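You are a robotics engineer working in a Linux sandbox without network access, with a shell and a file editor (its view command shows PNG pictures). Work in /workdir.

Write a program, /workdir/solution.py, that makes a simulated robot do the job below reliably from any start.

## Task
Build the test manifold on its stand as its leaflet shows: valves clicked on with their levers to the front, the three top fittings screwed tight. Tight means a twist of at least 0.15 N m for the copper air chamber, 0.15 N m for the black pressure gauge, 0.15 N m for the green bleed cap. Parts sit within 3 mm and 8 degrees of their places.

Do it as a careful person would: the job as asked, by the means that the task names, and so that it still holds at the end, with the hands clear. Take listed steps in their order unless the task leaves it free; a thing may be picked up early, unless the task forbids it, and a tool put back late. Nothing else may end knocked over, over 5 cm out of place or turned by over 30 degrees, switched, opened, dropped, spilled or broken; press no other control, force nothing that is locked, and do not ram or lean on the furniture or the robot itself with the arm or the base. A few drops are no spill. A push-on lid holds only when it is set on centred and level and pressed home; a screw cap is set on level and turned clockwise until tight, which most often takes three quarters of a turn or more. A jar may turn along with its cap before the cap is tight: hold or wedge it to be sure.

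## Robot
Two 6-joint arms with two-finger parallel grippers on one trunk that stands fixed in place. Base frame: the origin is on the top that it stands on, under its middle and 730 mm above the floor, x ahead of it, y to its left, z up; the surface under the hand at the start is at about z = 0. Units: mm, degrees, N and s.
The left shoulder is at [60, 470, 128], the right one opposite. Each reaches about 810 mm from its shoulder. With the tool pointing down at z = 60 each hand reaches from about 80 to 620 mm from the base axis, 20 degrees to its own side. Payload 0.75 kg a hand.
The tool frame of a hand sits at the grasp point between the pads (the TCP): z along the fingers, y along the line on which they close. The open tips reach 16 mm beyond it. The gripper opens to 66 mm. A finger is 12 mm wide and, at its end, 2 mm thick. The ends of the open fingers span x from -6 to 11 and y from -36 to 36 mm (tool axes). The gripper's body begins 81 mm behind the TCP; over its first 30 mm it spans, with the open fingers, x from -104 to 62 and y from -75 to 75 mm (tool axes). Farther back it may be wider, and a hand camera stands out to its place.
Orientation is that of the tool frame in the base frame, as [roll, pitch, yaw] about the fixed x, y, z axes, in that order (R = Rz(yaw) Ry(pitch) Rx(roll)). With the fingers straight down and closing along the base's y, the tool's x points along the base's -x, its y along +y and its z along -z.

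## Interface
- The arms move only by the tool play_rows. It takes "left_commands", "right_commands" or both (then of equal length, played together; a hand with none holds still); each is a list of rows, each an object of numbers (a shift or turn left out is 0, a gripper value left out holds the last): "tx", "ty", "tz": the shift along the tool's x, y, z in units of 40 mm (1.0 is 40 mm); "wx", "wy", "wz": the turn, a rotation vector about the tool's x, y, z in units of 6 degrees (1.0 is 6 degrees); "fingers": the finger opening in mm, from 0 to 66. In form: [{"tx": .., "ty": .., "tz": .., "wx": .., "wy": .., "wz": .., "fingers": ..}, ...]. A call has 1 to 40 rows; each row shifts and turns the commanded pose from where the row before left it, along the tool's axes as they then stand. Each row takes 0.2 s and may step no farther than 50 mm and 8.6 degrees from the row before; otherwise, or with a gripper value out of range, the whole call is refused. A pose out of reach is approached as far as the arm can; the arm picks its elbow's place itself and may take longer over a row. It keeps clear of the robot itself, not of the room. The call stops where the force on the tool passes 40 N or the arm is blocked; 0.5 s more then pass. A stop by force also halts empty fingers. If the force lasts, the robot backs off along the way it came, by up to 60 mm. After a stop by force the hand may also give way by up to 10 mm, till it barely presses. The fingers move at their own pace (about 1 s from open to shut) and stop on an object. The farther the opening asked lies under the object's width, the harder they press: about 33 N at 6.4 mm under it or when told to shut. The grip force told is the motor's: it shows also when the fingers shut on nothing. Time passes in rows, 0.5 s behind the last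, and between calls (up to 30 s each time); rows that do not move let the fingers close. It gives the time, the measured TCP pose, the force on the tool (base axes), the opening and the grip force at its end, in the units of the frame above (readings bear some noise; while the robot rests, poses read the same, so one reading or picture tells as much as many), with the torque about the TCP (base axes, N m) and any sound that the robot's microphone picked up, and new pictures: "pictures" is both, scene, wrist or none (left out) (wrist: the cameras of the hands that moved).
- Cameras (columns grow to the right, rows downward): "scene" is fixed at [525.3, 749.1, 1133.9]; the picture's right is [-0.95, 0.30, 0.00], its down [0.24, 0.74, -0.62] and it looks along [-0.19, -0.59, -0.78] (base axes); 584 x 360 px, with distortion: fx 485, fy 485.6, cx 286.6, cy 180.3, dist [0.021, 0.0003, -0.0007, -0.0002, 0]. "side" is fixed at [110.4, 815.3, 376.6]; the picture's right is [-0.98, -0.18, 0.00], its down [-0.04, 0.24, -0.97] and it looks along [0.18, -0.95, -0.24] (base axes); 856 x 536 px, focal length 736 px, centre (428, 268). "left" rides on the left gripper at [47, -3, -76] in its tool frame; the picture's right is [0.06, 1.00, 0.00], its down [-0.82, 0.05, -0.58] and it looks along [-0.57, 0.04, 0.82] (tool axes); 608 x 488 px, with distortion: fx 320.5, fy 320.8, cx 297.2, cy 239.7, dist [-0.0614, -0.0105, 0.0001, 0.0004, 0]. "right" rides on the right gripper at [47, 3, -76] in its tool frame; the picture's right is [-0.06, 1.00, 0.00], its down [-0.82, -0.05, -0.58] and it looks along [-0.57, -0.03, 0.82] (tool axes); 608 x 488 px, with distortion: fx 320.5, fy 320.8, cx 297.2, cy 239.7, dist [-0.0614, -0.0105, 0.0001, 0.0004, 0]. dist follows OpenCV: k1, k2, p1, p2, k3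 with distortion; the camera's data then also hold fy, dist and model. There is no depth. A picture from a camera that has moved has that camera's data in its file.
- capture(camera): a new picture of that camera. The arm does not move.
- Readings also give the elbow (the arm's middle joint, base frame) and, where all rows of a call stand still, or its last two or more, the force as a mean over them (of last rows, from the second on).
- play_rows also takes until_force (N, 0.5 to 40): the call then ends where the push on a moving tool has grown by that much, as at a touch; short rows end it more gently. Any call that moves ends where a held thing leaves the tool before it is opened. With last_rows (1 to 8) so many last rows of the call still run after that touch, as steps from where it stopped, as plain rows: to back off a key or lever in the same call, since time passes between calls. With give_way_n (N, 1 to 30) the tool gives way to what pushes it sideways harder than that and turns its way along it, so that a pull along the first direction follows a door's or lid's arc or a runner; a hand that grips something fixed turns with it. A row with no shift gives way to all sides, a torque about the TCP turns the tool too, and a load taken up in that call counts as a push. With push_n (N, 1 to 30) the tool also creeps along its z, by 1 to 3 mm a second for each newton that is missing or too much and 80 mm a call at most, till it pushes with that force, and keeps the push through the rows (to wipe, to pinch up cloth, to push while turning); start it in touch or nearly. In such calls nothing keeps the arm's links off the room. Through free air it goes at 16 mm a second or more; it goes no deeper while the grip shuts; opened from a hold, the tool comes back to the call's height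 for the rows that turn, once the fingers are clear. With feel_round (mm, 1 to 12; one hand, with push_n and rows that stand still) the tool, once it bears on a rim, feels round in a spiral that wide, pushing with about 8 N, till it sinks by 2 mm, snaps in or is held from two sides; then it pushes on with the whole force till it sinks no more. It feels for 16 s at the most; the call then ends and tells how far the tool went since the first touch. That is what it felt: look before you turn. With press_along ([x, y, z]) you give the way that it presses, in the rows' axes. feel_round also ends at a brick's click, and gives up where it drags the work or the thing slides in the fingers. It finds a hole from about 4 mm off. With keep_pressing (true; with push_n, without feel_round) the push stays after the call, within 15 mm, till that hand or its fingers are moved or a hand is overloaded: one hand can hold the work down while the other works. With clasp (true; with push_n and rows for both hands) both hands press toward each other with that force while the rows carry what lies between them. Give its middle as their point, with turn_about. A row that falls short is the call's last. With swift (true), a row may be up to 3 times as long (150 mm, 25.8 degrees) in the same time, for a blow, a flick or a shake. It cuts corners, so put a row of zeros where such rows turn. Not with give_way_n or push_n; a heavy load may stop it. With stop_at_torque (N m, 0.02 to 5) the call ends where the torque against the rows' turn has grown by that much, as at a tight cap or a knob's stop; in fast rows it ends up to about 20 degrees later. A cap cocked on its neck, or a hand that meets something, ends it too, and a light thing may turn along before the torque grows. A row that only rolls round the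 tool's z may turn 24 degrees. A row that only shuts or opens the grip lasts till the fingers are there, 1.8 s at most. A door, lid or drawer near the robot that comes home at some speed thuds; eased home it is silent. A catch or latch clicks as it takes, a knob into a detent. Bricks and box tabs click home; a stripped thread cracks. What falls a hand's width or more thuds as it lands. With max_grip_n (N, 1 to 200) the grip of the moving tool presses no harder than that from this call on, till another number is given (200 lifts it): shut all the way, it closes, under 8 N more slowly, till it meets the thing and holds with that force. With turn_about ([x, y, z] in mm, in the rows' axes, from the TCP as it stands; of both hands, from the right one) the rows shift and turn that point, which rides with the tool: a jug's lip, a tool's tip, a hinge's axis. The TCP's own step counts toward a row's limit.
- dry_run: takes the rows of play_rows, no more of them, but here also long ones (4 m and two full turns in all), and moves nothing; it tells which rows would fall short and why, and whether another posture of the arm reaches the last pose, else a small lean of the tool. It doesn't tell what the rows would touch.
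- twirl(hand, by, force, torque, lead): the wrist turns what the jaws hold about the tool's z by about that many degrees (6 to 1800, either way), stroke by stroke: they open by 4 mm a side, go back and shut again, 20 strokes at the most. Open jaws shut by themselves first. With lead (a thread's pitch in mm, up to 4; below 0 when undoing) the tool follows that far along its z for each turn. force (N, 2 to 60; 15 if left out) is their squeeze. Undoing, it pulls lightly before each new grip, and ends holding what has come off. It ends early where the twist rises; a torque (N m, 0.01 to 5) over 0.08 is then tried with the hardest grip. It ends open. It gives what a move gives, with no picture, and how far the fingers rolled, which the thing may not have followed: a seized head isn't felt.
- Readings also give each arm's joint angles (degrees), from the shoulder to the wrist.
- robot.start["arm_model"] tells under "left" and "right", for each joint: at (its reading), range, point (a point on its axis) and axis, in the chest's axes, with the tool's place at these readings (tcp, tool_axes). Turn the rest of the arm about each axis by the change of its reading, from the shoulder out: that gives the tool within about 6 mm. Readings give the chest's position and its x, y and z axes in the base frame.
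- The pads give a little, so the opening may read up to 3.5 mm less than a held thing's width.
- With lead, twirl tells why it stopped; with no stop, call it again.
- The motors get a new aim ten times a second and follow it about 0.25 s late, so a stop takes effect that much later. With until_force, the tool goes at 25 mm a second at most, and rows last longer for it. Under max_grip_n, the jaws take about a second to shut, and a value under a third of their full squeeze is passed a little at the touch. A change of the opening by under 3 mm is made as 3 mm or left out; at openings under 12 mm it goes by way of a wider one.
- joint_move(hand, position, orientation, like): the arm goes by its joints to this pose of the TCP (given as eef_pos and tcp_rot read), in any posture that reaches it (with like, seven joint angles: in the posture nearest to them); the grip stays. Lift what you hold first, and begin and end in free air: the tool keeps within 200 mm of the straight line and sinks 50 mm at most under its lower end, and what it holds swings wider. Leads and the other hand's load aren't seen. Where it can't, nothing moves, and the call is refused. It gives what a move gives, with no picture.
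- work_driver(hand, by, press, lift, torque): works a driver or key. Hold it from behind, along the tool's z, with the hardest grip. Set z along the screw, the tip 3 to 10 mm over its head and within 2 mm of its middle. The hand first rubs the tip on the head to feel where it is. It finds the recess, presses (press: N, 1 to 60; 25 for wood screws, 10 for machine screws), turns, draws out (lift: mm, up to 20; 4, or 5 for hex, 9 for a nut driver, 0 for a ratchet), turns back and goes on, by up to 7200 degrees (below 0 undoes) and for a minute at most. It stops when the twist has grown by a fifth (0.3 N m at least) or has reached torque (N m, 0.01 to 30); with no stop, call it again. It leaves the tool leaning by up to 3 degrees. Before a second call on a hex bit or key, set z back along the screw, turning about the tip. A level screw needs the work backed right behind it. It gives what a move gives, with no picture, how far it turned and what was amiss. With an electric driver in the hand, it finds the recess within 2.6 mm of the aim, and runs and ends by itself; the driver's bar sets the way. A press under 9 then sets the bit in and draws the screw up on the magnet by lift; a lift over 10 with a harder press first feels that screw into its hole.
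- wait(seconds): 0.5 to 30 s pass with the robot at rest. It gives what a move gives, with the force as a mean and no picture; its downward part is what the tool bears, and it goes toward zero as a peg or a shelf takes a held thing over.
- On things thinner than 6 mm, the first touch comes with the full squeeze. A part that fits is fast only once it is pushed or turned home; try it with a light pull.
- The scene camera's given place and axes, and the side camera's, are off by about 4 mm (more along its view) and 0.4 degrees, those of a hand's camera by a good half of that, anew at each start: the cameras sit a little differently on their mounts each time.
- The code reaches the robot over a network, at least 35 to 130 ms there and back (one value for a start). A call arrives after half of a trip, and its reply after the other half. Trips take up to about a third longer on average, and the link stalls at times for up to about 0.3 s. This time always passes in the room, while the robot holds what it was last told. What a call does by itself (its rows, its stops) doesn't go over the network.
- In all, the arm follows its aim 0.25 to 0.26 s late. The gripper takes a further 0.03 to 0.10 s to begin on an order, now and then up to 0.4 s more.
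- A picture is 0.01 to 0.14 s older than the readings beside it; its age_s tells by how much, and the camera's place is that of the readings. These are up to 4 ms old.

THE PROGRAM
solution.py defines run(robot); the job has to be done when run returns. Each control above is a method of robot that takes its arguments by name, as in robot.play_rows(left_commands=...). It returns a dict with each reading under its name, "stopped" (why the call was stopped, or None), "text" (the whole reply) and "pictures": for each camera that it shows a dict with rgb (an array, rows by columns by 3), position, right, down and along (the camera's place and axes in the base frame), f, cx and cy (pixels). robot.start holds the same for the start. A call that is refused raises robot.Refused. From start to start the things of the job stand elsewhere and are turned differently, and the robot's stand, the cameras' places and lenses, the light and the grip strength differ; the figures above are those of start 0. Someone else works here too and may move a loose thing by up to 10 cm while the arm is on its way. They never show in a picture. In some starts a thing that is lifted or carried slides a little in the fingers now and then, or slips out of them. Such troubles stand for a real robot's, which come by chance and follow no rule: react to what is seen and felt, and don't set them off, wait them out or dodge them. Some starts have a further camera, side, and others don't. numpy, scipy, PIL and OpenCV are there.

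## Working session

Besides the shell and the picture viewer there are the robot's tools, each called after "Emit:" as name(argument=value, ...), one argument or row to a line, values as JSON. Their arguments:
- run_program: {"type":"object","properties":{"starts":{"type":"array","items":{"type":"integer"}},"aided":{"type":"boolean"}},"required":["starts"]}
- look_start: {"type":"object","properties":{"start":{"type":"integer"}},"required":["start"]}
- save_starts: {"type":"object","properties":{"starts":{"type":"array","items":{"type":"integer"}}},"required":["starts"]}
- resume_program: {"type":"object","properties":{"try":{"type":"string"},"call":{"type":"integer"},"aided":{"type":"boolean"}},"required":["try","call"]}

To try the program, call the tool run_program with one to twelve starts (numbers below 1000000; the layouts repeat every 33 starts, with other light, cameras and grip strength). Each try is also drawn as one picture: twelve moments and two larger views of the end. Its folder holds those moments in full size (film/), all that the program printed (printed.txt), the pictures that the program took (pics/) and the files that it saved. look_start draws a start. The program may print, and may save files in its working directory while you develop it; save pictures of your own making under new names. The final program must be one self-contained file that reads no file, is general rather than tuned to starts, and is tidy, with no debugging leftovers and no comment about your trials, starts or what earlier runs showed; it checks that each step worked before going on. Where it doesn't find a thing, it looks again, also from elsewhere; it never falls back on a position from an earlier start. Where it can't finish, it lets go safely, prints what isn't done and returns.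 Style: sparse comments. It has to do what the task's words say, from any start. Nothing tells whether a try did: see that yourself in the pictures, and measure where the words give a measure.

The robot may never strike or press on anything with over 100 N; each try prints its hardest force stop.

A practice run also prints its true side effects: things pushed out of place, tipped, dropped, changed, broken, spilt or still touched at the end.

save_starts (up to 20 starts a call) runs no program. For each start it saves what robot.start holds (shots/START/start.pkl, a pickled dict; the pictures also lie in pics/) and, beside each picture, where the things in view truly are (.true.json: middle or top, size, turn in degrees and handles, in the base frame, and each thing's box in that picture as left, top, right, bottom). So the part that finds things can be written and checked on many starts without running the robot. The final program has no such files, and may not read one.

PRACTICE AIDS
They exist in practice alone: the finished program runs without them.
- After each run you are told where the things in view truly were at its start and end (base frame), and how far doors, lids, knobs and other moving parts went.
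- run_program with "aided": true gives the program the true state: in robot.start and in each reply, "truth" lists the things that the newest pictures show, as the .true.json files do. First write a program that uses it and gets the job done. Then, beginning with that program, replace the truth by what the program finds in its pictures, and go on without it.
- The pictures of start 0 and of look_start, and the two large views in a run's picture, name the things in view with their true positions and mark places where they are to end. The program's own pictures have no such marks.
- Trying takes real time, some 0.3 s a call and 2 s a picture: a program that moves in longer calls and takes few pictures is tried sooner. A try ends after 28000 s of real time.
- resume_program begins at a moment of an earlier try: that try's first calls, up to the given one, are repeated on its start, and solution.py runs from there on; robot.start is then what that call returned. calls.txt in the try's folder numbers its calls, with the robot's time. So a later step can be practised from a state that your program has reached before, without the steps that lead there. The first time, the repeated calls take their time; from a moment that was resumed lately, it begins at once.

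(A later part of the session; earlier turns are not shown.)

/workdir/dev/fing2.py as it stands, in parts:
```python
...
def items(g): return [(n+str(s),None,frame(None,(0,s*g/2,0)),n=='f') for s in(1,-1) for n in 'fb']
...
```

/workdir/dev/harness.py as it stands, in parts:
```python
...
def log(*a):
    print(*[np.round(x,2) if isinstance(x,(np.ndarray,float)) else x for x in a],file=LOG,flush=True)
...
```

View /workdir/v/m.png

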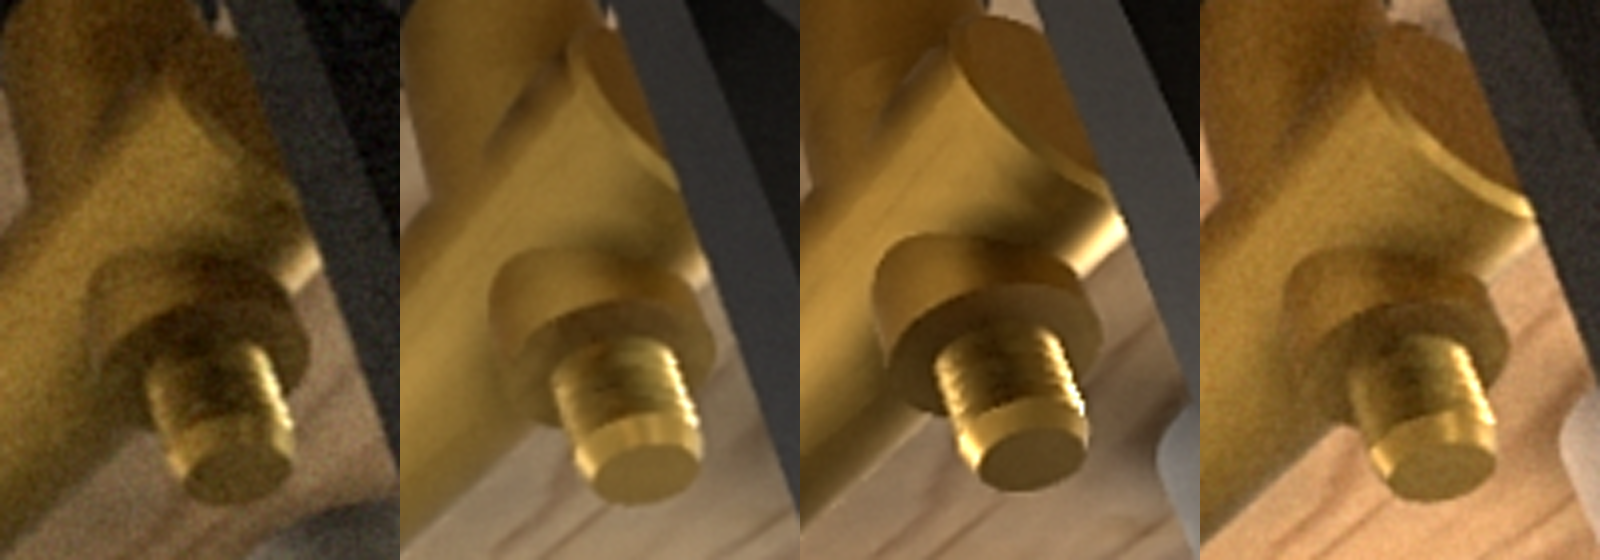

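```bash
cd /workdir; for s in 5 11 15 16 17 18 20 21 25 29 30 32; do echo == $s; grep -E "^(TROUBLE|CRASH|STOPPED|END)" runs/032_start$s/log.txt | grep -v "cap is not fast" | sed 's/Trouble(//; s/TROUBLE //' | cut -c1-190; done
```

```text
== 5
END [('cap', -80.0, 226.3), ('gauge', 0, 231.3), ('chamber', 80.0, 250.8)] calls 1360 real 5507 cpu 169
== 11
'the red slipped out') call 47 ['install', 'set_on', 'fetch', 'hand_over', 'go', 'check']
'the right arm was stopped: stopped in row 9 (right hand): the held thing left the tool; the commanded pose is now the measured one') call 158 ['install', 'set_on', 'fetch', 'retreat', 'slid
'the sleeve 2 has slid in the fingers') call 386 ['install', 'set_on', 'fetch', 'hand_over']
END [('cap', -80.0, 226.3), ('gauge', 0, 231.3), ('chamber', 80.0, 250.8)] calls 1522 real 5977 cpu 205
== 15
'the header slipped out') call 479 ['install', 'set_on', 'fetch', 'retreat', 'slide', 'check']
'the header is not seen in the hand') call 519 ['install', 'set_on', 'enter']
'the header is not in its place') call 564 ['install', 'inspect']
'the header is not in its place') call 585 ['install', 'inspect']
END [('cap', -80.0, 226.3), ('gauge', 0, 231.3), ('chamber', 80.0, 250.8)] calls 1680 real 6462 cpu 191
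== 16
END [('cap', -80.0, 226.3), ('gauge', 0, 231.3), ('chamber', 80.0, 250.8)] calls 1408 real 5619 cpu 155
== 17
'the sleeve 2 has slid in the fingers') call 434 ['install', 'set_on', 'fetch', 'hand_over']
'the sleeve 2 has slid in the fingers') call 442 ['install', 'set_on', 'fetch', 'hand_over']
'the right arm was stopped: stopped in row 5 (right hand): the held thing left the tool; the commanded pose is now the measured one') call 519 ['install', 'lower', 'push', 'check']
'the sleeve 2 is not seen in the hand') call 562 ['install', 'set_on', 'enter']
'the right arm was stopped: stopped in row 2 (right hand): the held thing left the tool; the commanded pose is now the measured one') call 589 ['install', 'lower', 'push', 'check']
'the sleeve 2 is not seen in the hand') call 603 ['install', 'set_on', 'enter']
'the sleeve 2 is not seen in the hand') call 616 ['install', 'set_on', 'enter']
'the sleeve 2 is not seen in the hand') call 629 ['install', 'set_on', 'enter']
STOPPED the sleeve 2 is not seen in the hand
'the sleeve 2 is not seen in the hand') call 640 ['put_aside', 'fetch', 'hand_over']
'the sleeve 2 is not seen in the hand') call 651 ['put_aside', 'fetch', 'hand_over']
'the sleeve 2 has slid in the fingers') call 660 ['put_aside', 'fetch', 'hand_over']
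'the sleeve 2 is not seen in the hand') call 671 ['put_aside', 'fetch', 'hand_over']
'the sleeve 2 is not seen in the hand') call 684 ['put_aside', 'fetch', 'hand_over']
'the left arm was stopped: stopped in row 4 (left hand): the force on the tool passed its limit at 49 N (the readings are from after the stop) (hand on the other arm); the commanded pose is 
'the sleeve 2 is not seen in the hand') call 702 ['put_aside', 'fetch', 'hand_over']
'the left arm was stopped: stopped in row 4 (left hand): the force on the tool passed its limit at 58 N (the readings are from after the stop) (hand on the other arm); the commanded pose is 
'the sleeve 2 slipped out') call 715 ['park', 'go', 'check']
END [('sleeve', -80.0, 127), ('header', 0, 192), ('cap', -80.0, 226.3), ('gauge', 0, 231.3), ('chamber', 80.0, 250.8)] calls 717 real 2495 cpu 182
== 18
'the sleeve 2 is not where it was') call 355 ['install', 'set_on', 'fetch', 'take', 'confirm']
'the chamber has slid in the fingers') call 757 ['install', 'set_on', 'fetch', 'hand_over']
END [] calls 837 real 3197 cpu 169
== 20
END [('cap', -80.0, 226.3), ('gauge', 0, 231.3), ('chamber', 80.0, 250.8)] calls 1473 real 5745 cpu 188
== 21
'the yellow has slid in the fingers') call 105 ['install', 'set_on', 'fetch', 'hand_over']
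'the sleeve 2 has slid in the fingers') call 464 ['install', 'set_on', 'fetch', 'hand_over']
'the sleeve 2 has slid in the fingers') call 472 ['install', 'set_on', 'fetch', 'hand_over']
'the chamber slipped out') call 808 ['install', 'set_on', 'hover', 'go', 'check']
END [] calls 931 real 3585 cpu 187
== 25
'the red is not in its place') call 74 ['install', 'inspect']
END [('cap', -80.0, 226.3), ('gauge', 0, 231.3), ('chamber', 80.0, 250.8)] calls 1512 real 5809 cpu 183
== 29
'the blue slipped out') call 155 ['install', 'set_on', 'fetch', 'retreat', 'slide', 'check']
'out of reach') call 301 ['install', 'set_on', 'enter', 'peck', 'push', 'joints_at']
'the right hand met something') call 439 ['install', 'set_on', 'fetch', 'take', 'settle']
'out of reach') call 1350 ['install', 'enter', 'lift', 'slide']
'the cap is not on its nipple') call 1381 ['install', 'run', 'regrip']
STOPPED the cap is not on its nipple
END [('cap', -80.0, 226.3), ('gauge', 0, 231.3), ('chamber', 80.0, 250.8)] calls 1385 real 5474 cpu 190
== 30
'the blue slipped out') call 175 ['install', 'set_on', 'fetch', 'hand_over', 'go', 'check']
'things have moved') call 348 ['install', 'set_on', 'fetch', 'take']
'the right hand met something') call 410 ['install', 'set_on', 'fetch', 'take', 'settle']
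END [] calls 771 real 3018 cpu 172
== 32
'the red is not in its place') call 110 ['install', 'inspect']
'things have moved') call 370 ['install', 'set_on', 'fetch', 'take']
'things have moved') call 382 ['install', 'set_on', 'fetch', 'take']
'things have moved') call 394 ['install', 'set_on', 'fetch', 'take']
'things have moved') call 406 ['install', 'set_on', 'fetch', 'take']
'things have moved') call 418 ['install', 'set_on', 'fetch', 'take']
END [('cap', -80.0, 226.3), ('gauge', 0, 231.3), ('chamber', 80.0, 250.8)] calls 1552 real 6047 cpu 183
```

```bash
cd /workdir; for s in 18 21 30; do grep -E "^  (est|true)" runs/032_start$s/log.txt | cut -c1-200; done; cat > dev/a6.py <<'E'
import glob,re,sys,collections
# pecks per part
R=collections.defaultdict(list)
for f in sorted(glob.glob('/workdir/runs/%s*/log.txt'%sys.argv[1])):
    name=None;n=0
    for l in open(f):
        w=l.split()
        if not w: continue
        if w[0]=='grip': name=w[1]
        if l.startswith('checkpoint hover'): n=0;R[name].append([f.split('start')[1].split('/')[0],0])
        if w[0]=='peck' and R[name]: R[name][-1][1]+=1
for k,v in R.items(): print(k,len(v),'tries;',' '.join('%s:%d'%tuple(x) for x in v if x[1]>1))
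E
python dev/a6.py 032
```

```text
  est stand [ 306.61 -143.95] -0.62
  true header [352.0, -321.0, 44.0] chamber [440.0, -238.0, 14.0] gauge [444.0, -396.0, 31.0] cap [462.0, -149.0, 14.0]
  est header [ 0.3  1.4 -0.1] stand [ 306.63 -143.93] -0.61
  true header [310.0, -139.0, 192.0] chamber [440.0, -238.0, 14.0] gauge [444.0, -396.0, 31.0] cap [462.0, -149.0, 14.0]
  est header [-0.2  0.3 -0. ] cap [ 0.1  0.3 -0.5] stand [ 306.62 -143.95] -0.62
  true header [310.0, -140.0, 192.0] chamber [440.0, -238.0, 14.0] gauge [444.0, -396.0, 31.0] cap [310.0, -220.0, 226.0]
  est header [-0.1  0.2 -0.1] cap [ 0.   0.2 -0.4] gauge [-0.1  0.2  0.2] stand [ 306.6  -143.94] -0.63
  true header [310.0, -140.0, 192.0] chamber [440.0, -238.0, 14.0] gauge [310.0, -140.0, 231.0] cap [310.0, -220.0, 226.0]
  est header [-0.4  0.2 -0.1] cap [-0.5  0.4 -0.6] gauge [-0.6  0.5  0.1] chamber [-0.6  0.2 -0. ] stand [ 306.57 -143.94] -0.63
  true header [310.0, -140.0, 192.0] chamber [310.0, -60.0, 251.0] gauge [310.0, -140.0, 231.0] cap [310.0, -220.0, 226.0]
  est stand [362.27 -89.87] 0.19
  true header [300.0, -449.0, 39.0] chamber [273.0, -229.0, 14.0] gauge [432.0, -98.0, 25.0] cap [470.0, -182.0, 14.0]
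  est header [-0.2 -0.2 -0.2] stand [362.27 -89.85] 0.19
  true header [359.0, -89.0, 192.0] chamber [273.0, -229.0, 14.0] gauge [432.0, -98.0, 25.0] cap [470.0, -182.0, 14.0]
  est header [ 0.2 -0.8 -0.3] cap [ 0.5 -0.9 -1. ] stand [362.25 -89.87] 0.19
  true header [360.0, -90.0, 192.0] chamber [273.0, -229.0, 14.0] gauge [432.0, -98.0, 25.0] cap [360.0, -170.0, 226.0]
  est header [-0.3 -0.5 -0.2] cap [-0.2  0.2 -0.8] gauge [-0.9 -1.   0. ] stand [362.25 -89.84] 0.2
  true header [359.0, -90.0, 192.0] chamber [273.0, -229.0, 14.0] gauge [359.0, -90.0, 231.0] cap [360.0, -170.0, 226.0]
  est header [-0.2 -0.6 -0.3] cap [-0.1 -0.7 -1.1] gauge [-0.3 -0.7 -0.2] chamber [-0.5 -0.9  0. ] stand [362.29 -89.76] 0.2
  true header [360.0, -90.0, 192.0] chamber [360.0, -10.0, 251.0] gauge [360.0, -90.0, 231.0] cap [360.0, -170.0, 226.0]
  est stand [ 355.43 -188.6 ] 0.08
  true header [157.0, -172.0, 32.0] chamber [262.0, -290.0, 14.0] gauge [452.0, -468.0, 31.0] cap [164.0, -383.0, 14.0]
  est header [1.2 1.3 0. ] stand [ 355.43 -188.6 ] 0.08
  true header [361.0, -188.0, 192.0] chamber [262.0, -290.0, 14.0] gauge [452.0, -468.0, 31.0] cap [164.0, -383.0, 14.0]
  est header [ 2.2  0.  -0. ] cap [ 1.6  0.  -0.6] stand [ 355.41 -188.58] 0.05
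  true header [362.0, -190.0, 192.0] chamber [262.0, -290.0, 14.0] gauge [452.0, -468.0, 31.0] cap [361.0, -270.0, 226.0]
  est header [1.8 0.2 0. ] cap [ 1.7  0.2 -0.2] gauge [2.3 0.  0.1] stand [ 355.38 -188.59] 0.05
  true header [361.0, -190.0, 192.0] chamber [262.0, -290.0, 14.0] gauge [362.0, -190.0, 231.0] cap [361.0, -270.0, 226.0]
  est header [ 0.9  0.1 -0. ] cap [ 0.9  0.  -0.8] gauge [1.4 0.2 0. ] chamber [1.9 0.  0.2] stand [ 355.42 -188.56] 0.03
  true header [361.0, -190.0, 192.0] chamber [362.0, -110.0, 251.0] gauge [361.0, -190.0, 231.0] cap [361.0, -270.0, 226.0]
  est header [ 0.8  0.  -0.2] cap [ 1.4 -0.  -0.9] gauge [ 0.5  0.9 -0.2] chamber [ 0.9 -0.   0.2] stand [ 355.4  -188.57] 0.03
  true header [360.0, -190.0, 192.0] chamber [360.0, -110.0, 251.0] gauge [360.0, -190.0, 231.0] cap [360.0, -270.0, 226.0]
red 12 tries; 
yellow 12 tries; 
blue 12 tries; 
pipe 37 tries; 15:2 15:3 16:2 16:2 20:3 20:2 25:2 32:2 32:2
sleeve 29 tries; 11:3 15:2 15:2 16:2 17:4 17:3 18:5 18:9 20:2 21:8 25:2 30:2 5:2 5:2
header 13 tries; 11:3 15:2 15:2 21:2 25:8 29:3 32:4
cap 12 tries; 11:44 15:45 16:41 20:41 25:39 29:35 32:38 5:39
gauge 3 tries; 
chamber 3 tries; 
```

```bash
cd /workdir; wc -l src/*.py; cat src/m_job.py
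```

```text
   163 src/a_geom.py
   167 src/b_shapes.py
    67 src/c_paint.py
   140 src/d_photo.py
   161 src/e_arm.py
   163 src/f_parts.py
   135 src/g_fit.py
   100 src/g_map.py
   327 src/h_world.py
   102 src/i_room.py
   283 src/j_plan.py
   268 src/k_hands.py
   209 src/l_build.py
   318 src/m_job.py
  2603 total

# ---------------------------------------------------------------- the job

# each hand's tool places for the first look round: x, y, z, yaw and tilt
SURVEY = {
    'right': [(310, -145, 260, 0, 0), (350, -250, 240, -60, 15), (150, -250, 240, 30, 15), (200, -100, 240, 120, 15),
              (330, -250, 230, 90, 0), (250, -350, 240, 150, 15), (350, -450, 240, 90, 15), (450, -450, 240, 60, 15),
              (250, -350, 240, 30, 15), (300, -400, 260, 0, 0)],
    'left': [(280, 0, 240, -75, -15), (250, 50, 240, 0, 15), (150, 150, 240, 0, 15), (300, 250, 240, -90, 15),
             (350, 200, 240, -150, 15), (380, 50, 230, -120, -15), (450, 350, 240, -60, 15), (330, 250, 260, 0, 0)],
}
# each step: the sort of part, its place along the stand and its height
STEPS = [('red', PITCH, 65), ('yellow', 0, 65), ('blue', -PITCH, 65),
         ('pipe', PITCH, 130), ('pipe', 0, 130), ('pipe', -PITCH, 130),
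         ('sleeve', PITCH, 127), ('sleeve', -PITCH, 127), ('header', 0, 192),
         ('cap', -PITCH, 226.3), ('gauge', 0, 231.3), ('chamber', PITCH, 250.8)]
# each sort: how deep it goes onto its seat, the lean of the tool that it bears, and the most that it is pushed with
SEATS = {'pipe': (20, 34, 8), 'sleeve': (80, 62, 4), 'header': (20, 28, 12),
         **dict.fromkeys(VALVES, (18.8, 28, 32)), **dict.fromkeys(FITTINGS, (11.7, 24, 4))}
# how far each sort may stray in its seat: along and about x, y and z
PLAY = {'pipe': (0.9, 0.9, 0.3, 0.8, 0.8, 0.6), 'sleeve': (1.3, 1.3, 0.5, 0.8, 0.8, 0.6), 'header': (1.8, 1.8, 0.3, 0.3, 0.8, 1.2),
        **dict.fromkeys(VALVES, (0.4, 0.4, 0.3, 0.4, 0.4, 2.0)), **dict.fromkeys(FITTINGS, (0.3, 0.3, 0.8, 0.3, 0.3, 0.6))}
HEADER, TOP = STEPS[8], STEPS[9:]
TRIES = 8


def place_of(step):
    sort, y, z = step
    return frame(rz(180 if sort in VALVES else 90), (0, y, z))


class Job:
    def __init__(self, robot):
        self.world = World(robot)
        self.hands, self.placed, self.rounds, self.spun = Hands(self.world), {}, collections.Counter(), set()
        self.mishaps = Trouble, robot.Refused, np.linalg.LinAlgError

    def attempt(self, action, *args):
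        """Does one piece of work, with new tries after a mishap."""
        for _ in range(TRIES):
            try:
                return action(*args)
            except self.mishaps as mishap:
                last = mishap
                trace('TROUBLE', repr(mishap))
                self.recover()
        raise Trouble(str(last))

    def recover(self):
        for arm in sorted(self.world.arms.values(), key=lambda arm: self.hands.load(arm) is not None):
            with contextlib.suppress(*self.mishaps):
                self.hands.withdraw(arm)

    def survey(self):
        world, photos = self.world, []
        for side, stops in SURVEY.items():
            arm = world.arms[side]
            for x, y, z, yaw, tilt in stops:
                with contextlib.suppress(Trouble):
                    self.hands.go(arm, arm.joints_for(frame(rz(yaw) @ ry(tilt) @ DOWN, (x, y, z))), 66)
                    photos.append(self.hands.snap(arm))
        world.calibrate(photos)
        world.chart(photos)
        world.find_lost(photos)
        trace('survey', photos)

    def goal(self, step, thing):
        entry, lean, _ = SEATS[thing.sort]
        if thing.sort in FITTINGS and HEADER in self.placed:
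            return Goal(thing, self.placed[HEADER], inv(place_of(HEADER)) @ place_of(step), thing.symmetries, entry, lean)
        return Goal(thing, self.world.stand, place_of(step), thing.symmetries, entry, lean)

    def ghosts(self, steps):
        """The parts of these steps, as they will stand."""
        return [(self.world.kinds[step[0]].shape, self.world.stand.pose @ place_of(step)) for step in steps]

    def loose(self):
        return [thing for thing in self.world.known() if thing is not self.world.stand and not thing.seated]

    def distance(self, thing, steps):
        return clearance(self.ghosts(steps), apply(thing.pose, thing.kind.skin), limit=200.0)

    def free_spot(self, thing):
        """A goal on the bare table, well away from everything."""
        world, kind = self.world, thing.free_kind
        steady = kind.rests[(kind.rests[:, 2, 3] < 40)]
        ways = (steady[:, None] @ thing.symmetries).reshape(-1, 4, 4)
        rest = ways[(ways[:, 2, :3] @ thing.pose[2, :3] - ways[:, 2, 3] / 100).argmax()]
        inside = ndimage.distance_transform_edt(world.table.sure) * CELL > kind.shape.radius + 25
        spots = GRID[::3, ::3][inside[::3, ::3]]
        poses = np.array([frame(rz(yaw), spot) for spot in spots for yaw in turns(4, 180)])
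        X = apply(rest, kind.skin[::1 + len(kind.skin) // 40]) @ poses[:, :3, :3].transpose(0, 2, 1) + poses[:, None, :3, 3]
        places = poses[:, :3, 3]
        score = clearance(Room(world, world.right, [thing], []).solids, X, limit=55.0)
        score += 0.4 * clearance(self.ghosts(STEPS), X, limit=130.0) - 0.02 * np.linalg.norm(places - thing.pose[:3, 3], axis=1)
        score -= np.interp(places[:, 0], (0, 160, 330, 600), (70, 0, 0, 14))
        for side in ['right'] + ['left'] * int(norm(thing.pose[:2, 3] - SHOULDER['right'][:2]) > 580):
            score -= np.maximum(np.abs(np.linalg.norm((places - SHOULDER[side])[:, :2], axis=1) - 370) - 170, 0)
        spot = shifted(poses[(score + RNG.uniform(0, 4, len(score))).argmax()], rest[2, 3] * EZ)
        variants = np.concatenate([frame(rz(yaw) @ rest[:3, :3]) @ thing.symmetries for yaw in (0, 180)])
        trace('spot', thing.name, spot[:3, 3], score.max())
        return Goal(thing, world.stand, inv(world.stand.pose) @ spot, variants)

    def put_aside(self, thing, goal=None):
        self.locate([thing])
        goal = goal or self.free_spot(thing)
        seating = Seating(self.hands, goal, self.hands.fetch(self.hands.planner(goal)))
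        seating.hover()
        seating.look()
        seating.lower(0)
        if not self.hands.sight(seating.release(), thing):
            self.hands.confirm(thing)

    def make_room(self):
        """Moves the parts that are in the manifold's way, or that it would fence in."""
        for thing in sorted(self.loose(), key=lambda thing: -thing.pose[2, 3]):
            if thing.local is None or thing.sort in VALVES or self.distance(thing, STEPS) > 190:
                continue
            k = max(k for k, step in enumerate(STEPS) if step[0] == thing.sort)
            costs = (Planner(self.world, self.goal(STEPS[k], thing), more=self.ghosts(STEPS[:n])).pick[0] for n in (k, 0))
            if self.distance(thing, STEPS) < 12 or next(costs) > min(next(costs) + 0.9, 9):
                with contextlib.suppress(Trouble):
                    self.attempt(self.put_aside, thing)

    def locate(self, things):
        """Searches till one of these parts has a known place; other lost ones are sought only near by."""
        for thing in self.world.lost():
            if thing.local is None and thing.last_seen is not None:
                self.hands.search(thing, 1)
        if all(thing.local is None for thing in things):
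            self.hands.search(things[0])
        if all(thing.local is None for thing in things):
            raise Trouble(f'no {things[0].sort} is to be found')

    def choose(self, step):
        things = [thing for thing in self.world.things.values() if thing.sort == step[0] and not thing.seated]
        self.locate(things)
        for thing in self.loose():
            if thing.holder is not None and thing not in things:
                self.put_aside(thing)
        known = [thing for thing in things if thing.local is not None]
        chosen = min(known, key=lambda thing: (thing.holder is None, self.distance(thing, [step])))
        for thing in self.loose():
            if thing is not chosen and self.distance(thing, [step]) < 8:
                self.put_aside(thing)
        return chosen

    def in_place(self, step, thing, lenient=False):
        goal, lenient = self.goal(step, thing), lenient or self.rounds[step] > 3 or step in TOP
        beside, above, turn = goal.error()
        trace('error', goal.thing.name, beside, above, turn)
        return beside < 3.5 + 2 * lenient and abs(above) < 4.5 and turn < (7.5 if lenient else 4.5 if goal.clicks else 6)

    def assume(self, step):
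        """Takes a part to be in its place, give or take its play."""
        goal = self.goal(step, self.placed[step])
        self.world.put_on(goal.anchor, goal.thing, goal.pose, spread(*PLAY[step[0]]))
        goal.thing.seated = True

    def inspect(self, step, thing, photo):
        """Sees that a part is where it belongs."""
        if not (self.hands.sight(photo, thing) and self.in_place(step, thing)):
            self.hands.confirm(thing, 25)
            if not self.in_place(step, thing):
                raise Trouble(f'the {thing.name} is not in its place')
        self.placed[step] = thing
        self.assume(step)

    def prepare(self, goal):
        """A planner for the goal. Where the way is hard, the part or a neighbour is first moved if that helps."""
        thing, planner = goal.thing, self.hands.planner(goal)
        if thing.holder is not None or planner.pick[0] < (4.2 if thing.sort in FITTINGS else 3.2):
            return planner
        options = [(planner.pick[0], None)]
        for other in self.loose():
            if norm(other.pose[:3, 3] - thing.pose[:3, 3]) < 55 + other.kind.shape.radius and other.sort != 'pipe':
                spot, lying = self.free_spot(other), other.local
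                cost = 1 + (other is not thing) + self.hands.planner(spot).pick[0]
                if cost + 0.5 < planner.pick[0]:
                    other.local = spot.pose @ spot.variants[0]
                    options.append((cost + self.hands.planner(goal).pick[0], spot))
                    other.local = lying
        spot = min(options, key=lambda option: option[0])[1]
        if spot is None:
            return planner
        self.put_aside(spot.thing, spot)
        return self.hands.planner(goal)

    def set_on(self, goal):
        """Fetches a part and starts it on its seat."""
        thing = goal.thing
        thing.fast = False
        try:
            seating = Seating(self.hands, goal, self.hands.fetch(self.prepare(goal)))
        except Cramped:
            if thing.holder is not None:
                self.put_aside(thing)
            raise
        seating.hover()
        trace('checkpoint', 'hover')
        seating.enter()
        return seating

    def install(self, step):
        hands, thing = self.hands, self.choose(step)
        goal = self.goal(step, thing)
        beside, above, turn = goal.error()
        begun = thing.holder is None and beside < (8 if thing.fast else 5.5) and -6 < above < goal.entry - 3 and turn < 30
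        if begun and (thing.fast or not (goal.clicks or goal.threaded)) and self.in_place(step, thing):
            return self.inspect(step, thing, hands.view(thing.pose[:3, 3], [], 190, 25))
        self.rounds[step] += begun
        for arm in self.world.arms.values():
            arm.sounds = ''
        seating = Seating(hands, goal, hands.take_in_place(goal)) if begun else self.set_on(goal)
        if begun and thing in self.spun:
            seating.enter()
        self.spun.discard(thing)
        seating.lower(4 if thing.fast else SEATS[thing.sort][2], -9 if goal.clicks else -4)
        if goal.clicks:
            thing.fast = thing.fast or 'snap' in seating.arm.sounds or self.rounds[step] > 1
        if goal.threaded and not thing.fast:
            thing.fast = Screwing(seating, 3).run()
            if not thing.fast:
                self.spun.add(thing)
            self.assume_top()
        photo = seating.release()
        if not thing.fast and (goal.clicks or goal.threaded):
            hands.sight(photo, thing)
            raise Trouble(f'the {thing.name} is not fast')
        self.inspect(step, thing, photo)

    def assume_top(self):
        for step in STEPS[3:]:
            if step in self.placed:
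                self.assume(step)

    def review(self):
        """Looks over what is built, and takes back the steps that have come undone."""
        world, sights = self.world, []
        middle = apply(world.stand.pose, (0, 0, 0.6 * max(step[2] for step in self.placed)))
        photos = [self.hands.view(middle, sights, 250, slope) for slope in (20, 20, 55)[:2 + (HEADER in self.placed)]]
        self.assume_top()
        seen = {step: [] for step in STEPS if step in self.placed}
        for photo in photos:
            world.recall(photo)
            world.observe(photo, world.stand)
            for step in seen:
                seen[step].append(world.observe(photo, self.placed[step], [NUDGED]))
            trace('photo', photo, 'review')
        trace('truth')
        for step in seen:
            thing = self.placed[step]
            if (False in seen[step] and True not in seen[step]) or not self.in_place(step, thing, True):
                thing.seated = False
                del self.placed[step]
                with contextlib.suppress(Trouble):
                    self.inspect(step, thing, self.hands.view(thing.pose[:3, 3], [], 190, 20))

    def offset(self, step):
        return norm((self.placed[step].pose - self.world.stand.pose @ place_of(step))[:2, 3])

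    def centre(self):
        """Lifts the header a little by a fitting and sets it down again where it belongs."""
        step = max(TOP, key=lambda step: self.offset(step) + 0.8 * (step[1] == 0))
        thing = self.placed[step]
        goal = Goal(thing, self.world.stand, place_of(step), thing.symmetries, 0, 24)
        try:
            seating = Seating(self.hands, goal, self.hands.take_in_place(goal))
            goal.place = shifted(goal.place, seating.rise * EZ)
            seating.lift(7)
            seating.peck()
            seating.release()
        except self.mishaps:
            self.recover()
        self.assume_top()

    def left_to_do(self):
        steps = [step for step in STEPS if step not in self.placed]
        valves = [self.world.things[step[0]] for step in steps if step[0] in VALVES]
        first = [thing.sort for thing in valves if thing.local is not None and self.distance(thing, STEPS) < 40]
        return sorted(steps, key=lambda step: step[0] not in first)

    def build(self):
        self.make_room()
        for _ in range(2 * len(STEPS)):
            if not self.left_to_do():
                break
            self.hands.tried.clear()
            self.attempt(self.install, self.left_to_do()[0])
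            trace('checkpoint', 'step%d' % len(self.placed))
            if len(self.placed) >= 8:
                self.attempt(self.review)
        for k in range(5):
            if self.left_to_do() or max(map(self.offset, TOP)) < 1.7 + 0.2 * k:
                break
            self.centre()
            self.attempt(self.review)

    def leave(self):
        for thing in self.loose():
            if thing.holder is not None:
                with contextlib.suppress(Trouble):
                    self.attempt(self.put_aside, thing)
        for arm in self.world.arms.values():
            with contextlib.suppress(Trouble):
                self.attempt(self.hands.park, arm)


def run(robot):
    job = Job(robot)
    try:
        job.survey()
        job.build()
    except job.mishaps as mishap:
        print('Stopped:', mishap)
    job.leave()
    for sort, y, _ in job.left_to_do():
        print(f'Not done: {sort} at {y:.0f} mm along the stand')
```

```bash
cd /workdir; cat src/l_build.py
```

```text
# ---------------------------------------------------------------- seating

PECKS = [(0, 0)] * 4 + [tuple(r * rz(a + 20 * r)[:2, 0]) for r, n in ((1.5, 5), (3.0, 9)) for a in turns(n)]
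TIGHT, FREE_TWIST = 0.21, 0.07


class Seating:
    """A held part on its way down the line to its seat."""

    def __init__(self, hands, goal, variant):
        self.hands, self.world, self.goal, self.variant = hands, hands.world, goal, variant
        self.thing, self.arm = goal.thing, goal.thing.holder
        self.shift, self.watched = np.zeros(3), False
        self.free, self.touching = [], False

    def part_at(self, rise):
        return shifted(self.goal.pose @ self.variant, self.shift + rise * EZ)

    def tool_at(self, rise):
        return self.part_at(rise) @ inv(self.thing.local)

    def joints_at(self, rise):
        q = self.arm.joints_for(self.tool_at(rise))
        if q is None:
            raise Trouble('out of reach')
        return q

    @property
    def rise(self):
        return self.thing.pose[2, 3] - self.goal.pose[2, 3]

    def foot(self):
        down = -self.variant[2, :3]
        return down * (self.thing.kind.shape.cloud @ down).max()

    def miss(self):
        """How far the part's lower end lies beside its line."""
        return (apply(self.thing.pose, self.foot()) - apply(self.part_at(0), self.foot()))[:2]

    def look(self, slight=1.0):
        """Measures the part against what is built; True if the camera that shows it best finds it."""
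        seen = []
        for arm in [self.arm.mate] * self.watched + [self.arm]:
            photo = self.hands.snap(arm)
            self.world.observe_built(photo)
            seen.append(self.hands.see_load(self.thing, photo, 0.1 if any(seen) else slight))
        return any(seen[:1] if self.thing.sort == 'sleeve' else seen)

    def watch(self):
        """Brings the other hand's camera to where it sees the part and its seat from the side."""
        arm, entry = self.arm, self.goal.entry
        way = [arm.q] + [arm.joints_for(T) for T in (self.tool_at(entry), self.tool_at(0), backed(self.tool_at(0), BACK))]
        solids = [solid for q in way if q is not None for solid in arm_solids(arm, q, self.thing.grasp.opening)]
        foot = apply(self.part_at(entry), self.foot())
        with contextlib.suppress(Trouble):
            self.hands.vantage(foot + 8 * EZ, [arm.pose[:3, :3] @ SIGHT], 200, 15, solids)
            self.watched = True

    def hover(self):
        self.hands.park(self.arm.mate)
        height = self.goal.entry + HOVER
        self.hands.go(self.arm, self.joints_at(height + 12 * (self.arm.joints_for(self.tool_at(height + 12), 4) is not None)))

    def push(self, force, ahead):
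        """Presses straight down from where the part now is, and keeps it over its seat; tells how far it sank."""
        arm, before, entry = self.arm, self.rise, self.goal.entry
        here, q = self.joints_at(before), self.joints_at(before - ahead)
        lag = arm.friction(q) * np.clip((q - here) / ahead / 0.03, -1, 1)
        arm.send([q + sag(arm.side, q) + lag + arm.strain(q, -force * EZ, self.part_at(before)[:3, 3])] * 3, step=5)
        self.hands.check(arm)
        sunk, level = before - self.rise, self.joints_at(self.rise)
        if sunk > 1.2 and self.rise > entry + 3:
            self.free.append(arm.force[2])
        felt = arm.force[2] > np.median(self.free) + 1.5 if self.free else sunk < 0.8 and self.rise < entry
        self.touching = felt or (self.touching and sunk < 0.8)
        if not self.touching or self.rise > entry - 2:
            arm.aim = arm.aim + 0.4 * (arm.q - level) / max(1, np.abs(arm.q - level).max())
        if not self.touching and not force:
            arm.aim = arm.aim + 1.5 * (level - q) / max(3, abs(ahead - sunk))
        trace('push', force, self.rise, self.miss(), self.thing.pose[:2, 2], arm.force, 'T' if self.touching else '')
        return sunk

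    def peck(self):
        """Lowers the part lightly along its line; True if it has gone in."""
        entry, stalls, presses = self.goal.entry, 0, 0
        for _ in range(20):
            gentle = entry + 1 < self.rise < entry + 5.5 and norm(self.miss()) > 1.0 and presses == 0
            ahead = 0.7 if gentle else float(np.clip(self.rise - entry - 3.5, 2.5, 6))
            sunk = self.push(max(0, presses - 1) * (0.7 if self.thing.sort == 'sleeve' else 1.5), ahead)
            stalls = 0 if sunk > 0.8 else stalls + (not gentle)
            presses = self.touching * (1 if sunk > 0.8 else presses + 1)
            if self.rise < entry - 3.5 or presses > 3 or stalls > 5:
                break
        return self.rise < entry - 3.5

    def lift(self, height):
        self.arm.ease()
        self.hands.slide(self.arm, self.tool_at(self.goal.entry + height), 8)
        self.touching = False

    def enter(self):
        """Tries round the seat till the part is both felt and seen to go in."""
        goal, soft = self.goal, self.thing.sort == 'sleeve'
        for k, offset in enumerate(PECKS):
            self.shift = np.r_[offset, 0]
            trace('peck', offset)
            if not self.watched and k == (0 if soft else 2):
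                self.watch()
            self.lift(HOVER if k % 2 == 0 else 8)
            if k % 2 == 0 and not self.look() and not self.look():
                raise Trouble(f'the {self.thing.name} is not seen in the hand')
            if self.peck():
                self.lower(0, -4 if goal.threaded else goal.entry - 11)
                seen = self.look(1.5 if soft else 0.6)
                trace('entered', self.rise, self.miss())
                past_thread = goal.threaded and self.rise < THREAD - 3.3 and k < 4
                if (seen or not self.watched) and self.rise < goal.entry - 3 and norm(self.miss()) < 6 and not past_thread:
                    return
        raise Trouble(f'the {self.thing.name} does not go in')

    def lower(self, most, depth=-4.0):
        """Feeds the part down its line, with more force only where it sticks."""
        force, stuck = 0, 0
        for _ in range(40):
            if self.rise < depth or (self.goal.clicks and 'snap' in self.arm.sounds):
                break
            sunk = self.push(force, float(np.clip(self.rise - max(depth, 0), 2.0, 4 if self.goal.threaded else 12)))
            stuck = 0 if sunk > 1 else stuck + (1 if self.touching or force else 0.4)
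            if force >= most and stuck >= (1 if most > 10 else 2):
                break
            force = min(most, force + 4 * (stuck >= 1))

    def release(self):
        """Lets go, backs off and sees where the part has come to rest."""
        arm, thing = self.arm, self.thing
        arm.ease()
        if thing.holder is arm:
            self.world.put_down(thing, spread(1.5, 3))
        arm.fingers(thing.grasp.opening)
        self.hands.retreat(arm, -arm.pose[:3, 2], BACK)
        return self.hands.snap(arm)


class Screwing:
    """Turns a fitting that sits on its nipple clockwise, stroke by stroke, till it is tight."""

    def __init__(self, seating, push):
        self.arm, self.goal, self.thing, self.push = seating.arm, seating.goal, seating.thing, push
        self.start, self.opening = seating.tool_at(seating.rise), self.thing.grasp.opening
        self.low, self.high = self.goal.sweep(Room(seating.world, self.arm, [self.thing]), self.start, self.opening, 5)
        self.sink = float(np.clip(seating.rise, 0, THREAD))
        self.at, self.done = 0.0, 0.0
        seating.world.put_down(self.thing, spread(1, 2))

    def turn(self, to, holding=True, **options):
        arm, angles = self.arm, np.linspace(self.at, to, 2 + int(abs(to - self.at) / 8))[1:]
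        sunk = np.minimum(self.sink, (self.done + holding * (angles - self.at)) * LEAD / 360)
        path = [arm.joints_for(shifted(self.goal.turned(self.start, a), -z * EZ)) for a, z in zip(angles, sunk)]
        if any(q is None for q in path):
            raise Trouble('out of reach')
        force = -self.push * holding * EZ
        aims = [aim + arm.strain(q, force, self.thing.pose[:3, 3]) for aim, q in zip(arm.aims_for(path), path)]
        arm.send(aims + aims[-1:] * 2, **options)
        if arm.stopped:
            to = float(np.interp(0, sorted(q[5] - arm.q[5] for q in path), sorted(angles)))
        self.at, self.done = to, self.done + holding * (to - self.at)
        trace('turn', holding, self.at, self.done, self.twist(), arm.torque, arm.force)

    def twist(self):
        axis = self.arm.pose[:3, 2]
        return float(self.arm.torque @ axis / axis[2] - FREE_TWIST / -axis[2])

    def regrip(self):
        arm = self.arm
        arm.fingers(self.opening)
        self.turn(self.low, False)
        if arm.stopped:
            raise Trouble(f'the {arm.side} arm was stopped: {arm.stopped}')
        arm.fingers(0)
        if abs(arm.gap - self.thing.gap) > 5:
            raise Trouble(f'the {self.thing.name} is not on its nipple')

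    def tighten(self):
        """Goes on in small steps; True once the twist is enough, or stays high while the fingers slip."""
        twists = []
        if self.high - self.at < 36:
            self.regrip()
        while len(twists) < 9 and self.at + 4 <= self.high:
            self.turn(self.at + 4)
            twists.append(self.twist())
            if len(twists) > 1 and np.mean(twists[-2:]) > TIGHT:
                return True
            if len(twists) > 3 and np.mean(twists[-3:]) < 0.06:
                return False
        return np.mean(twists[-4:]) > 0.13

    def run(self):
        if self.high - self.low < 36:
            raise Trouble(f'there is no room to turn the {self.thing.name}')
        for _ in range(90):
            if self.done > 4.2 * 360:
                break
            if self.high - self.at < 12:
                self.regrip()
            self.turn(self.high, stop_at_torque=0.1)
            if (self.arm.stopped or self.twist() > 0.1) and self.tighten():
                return True
        return False
```

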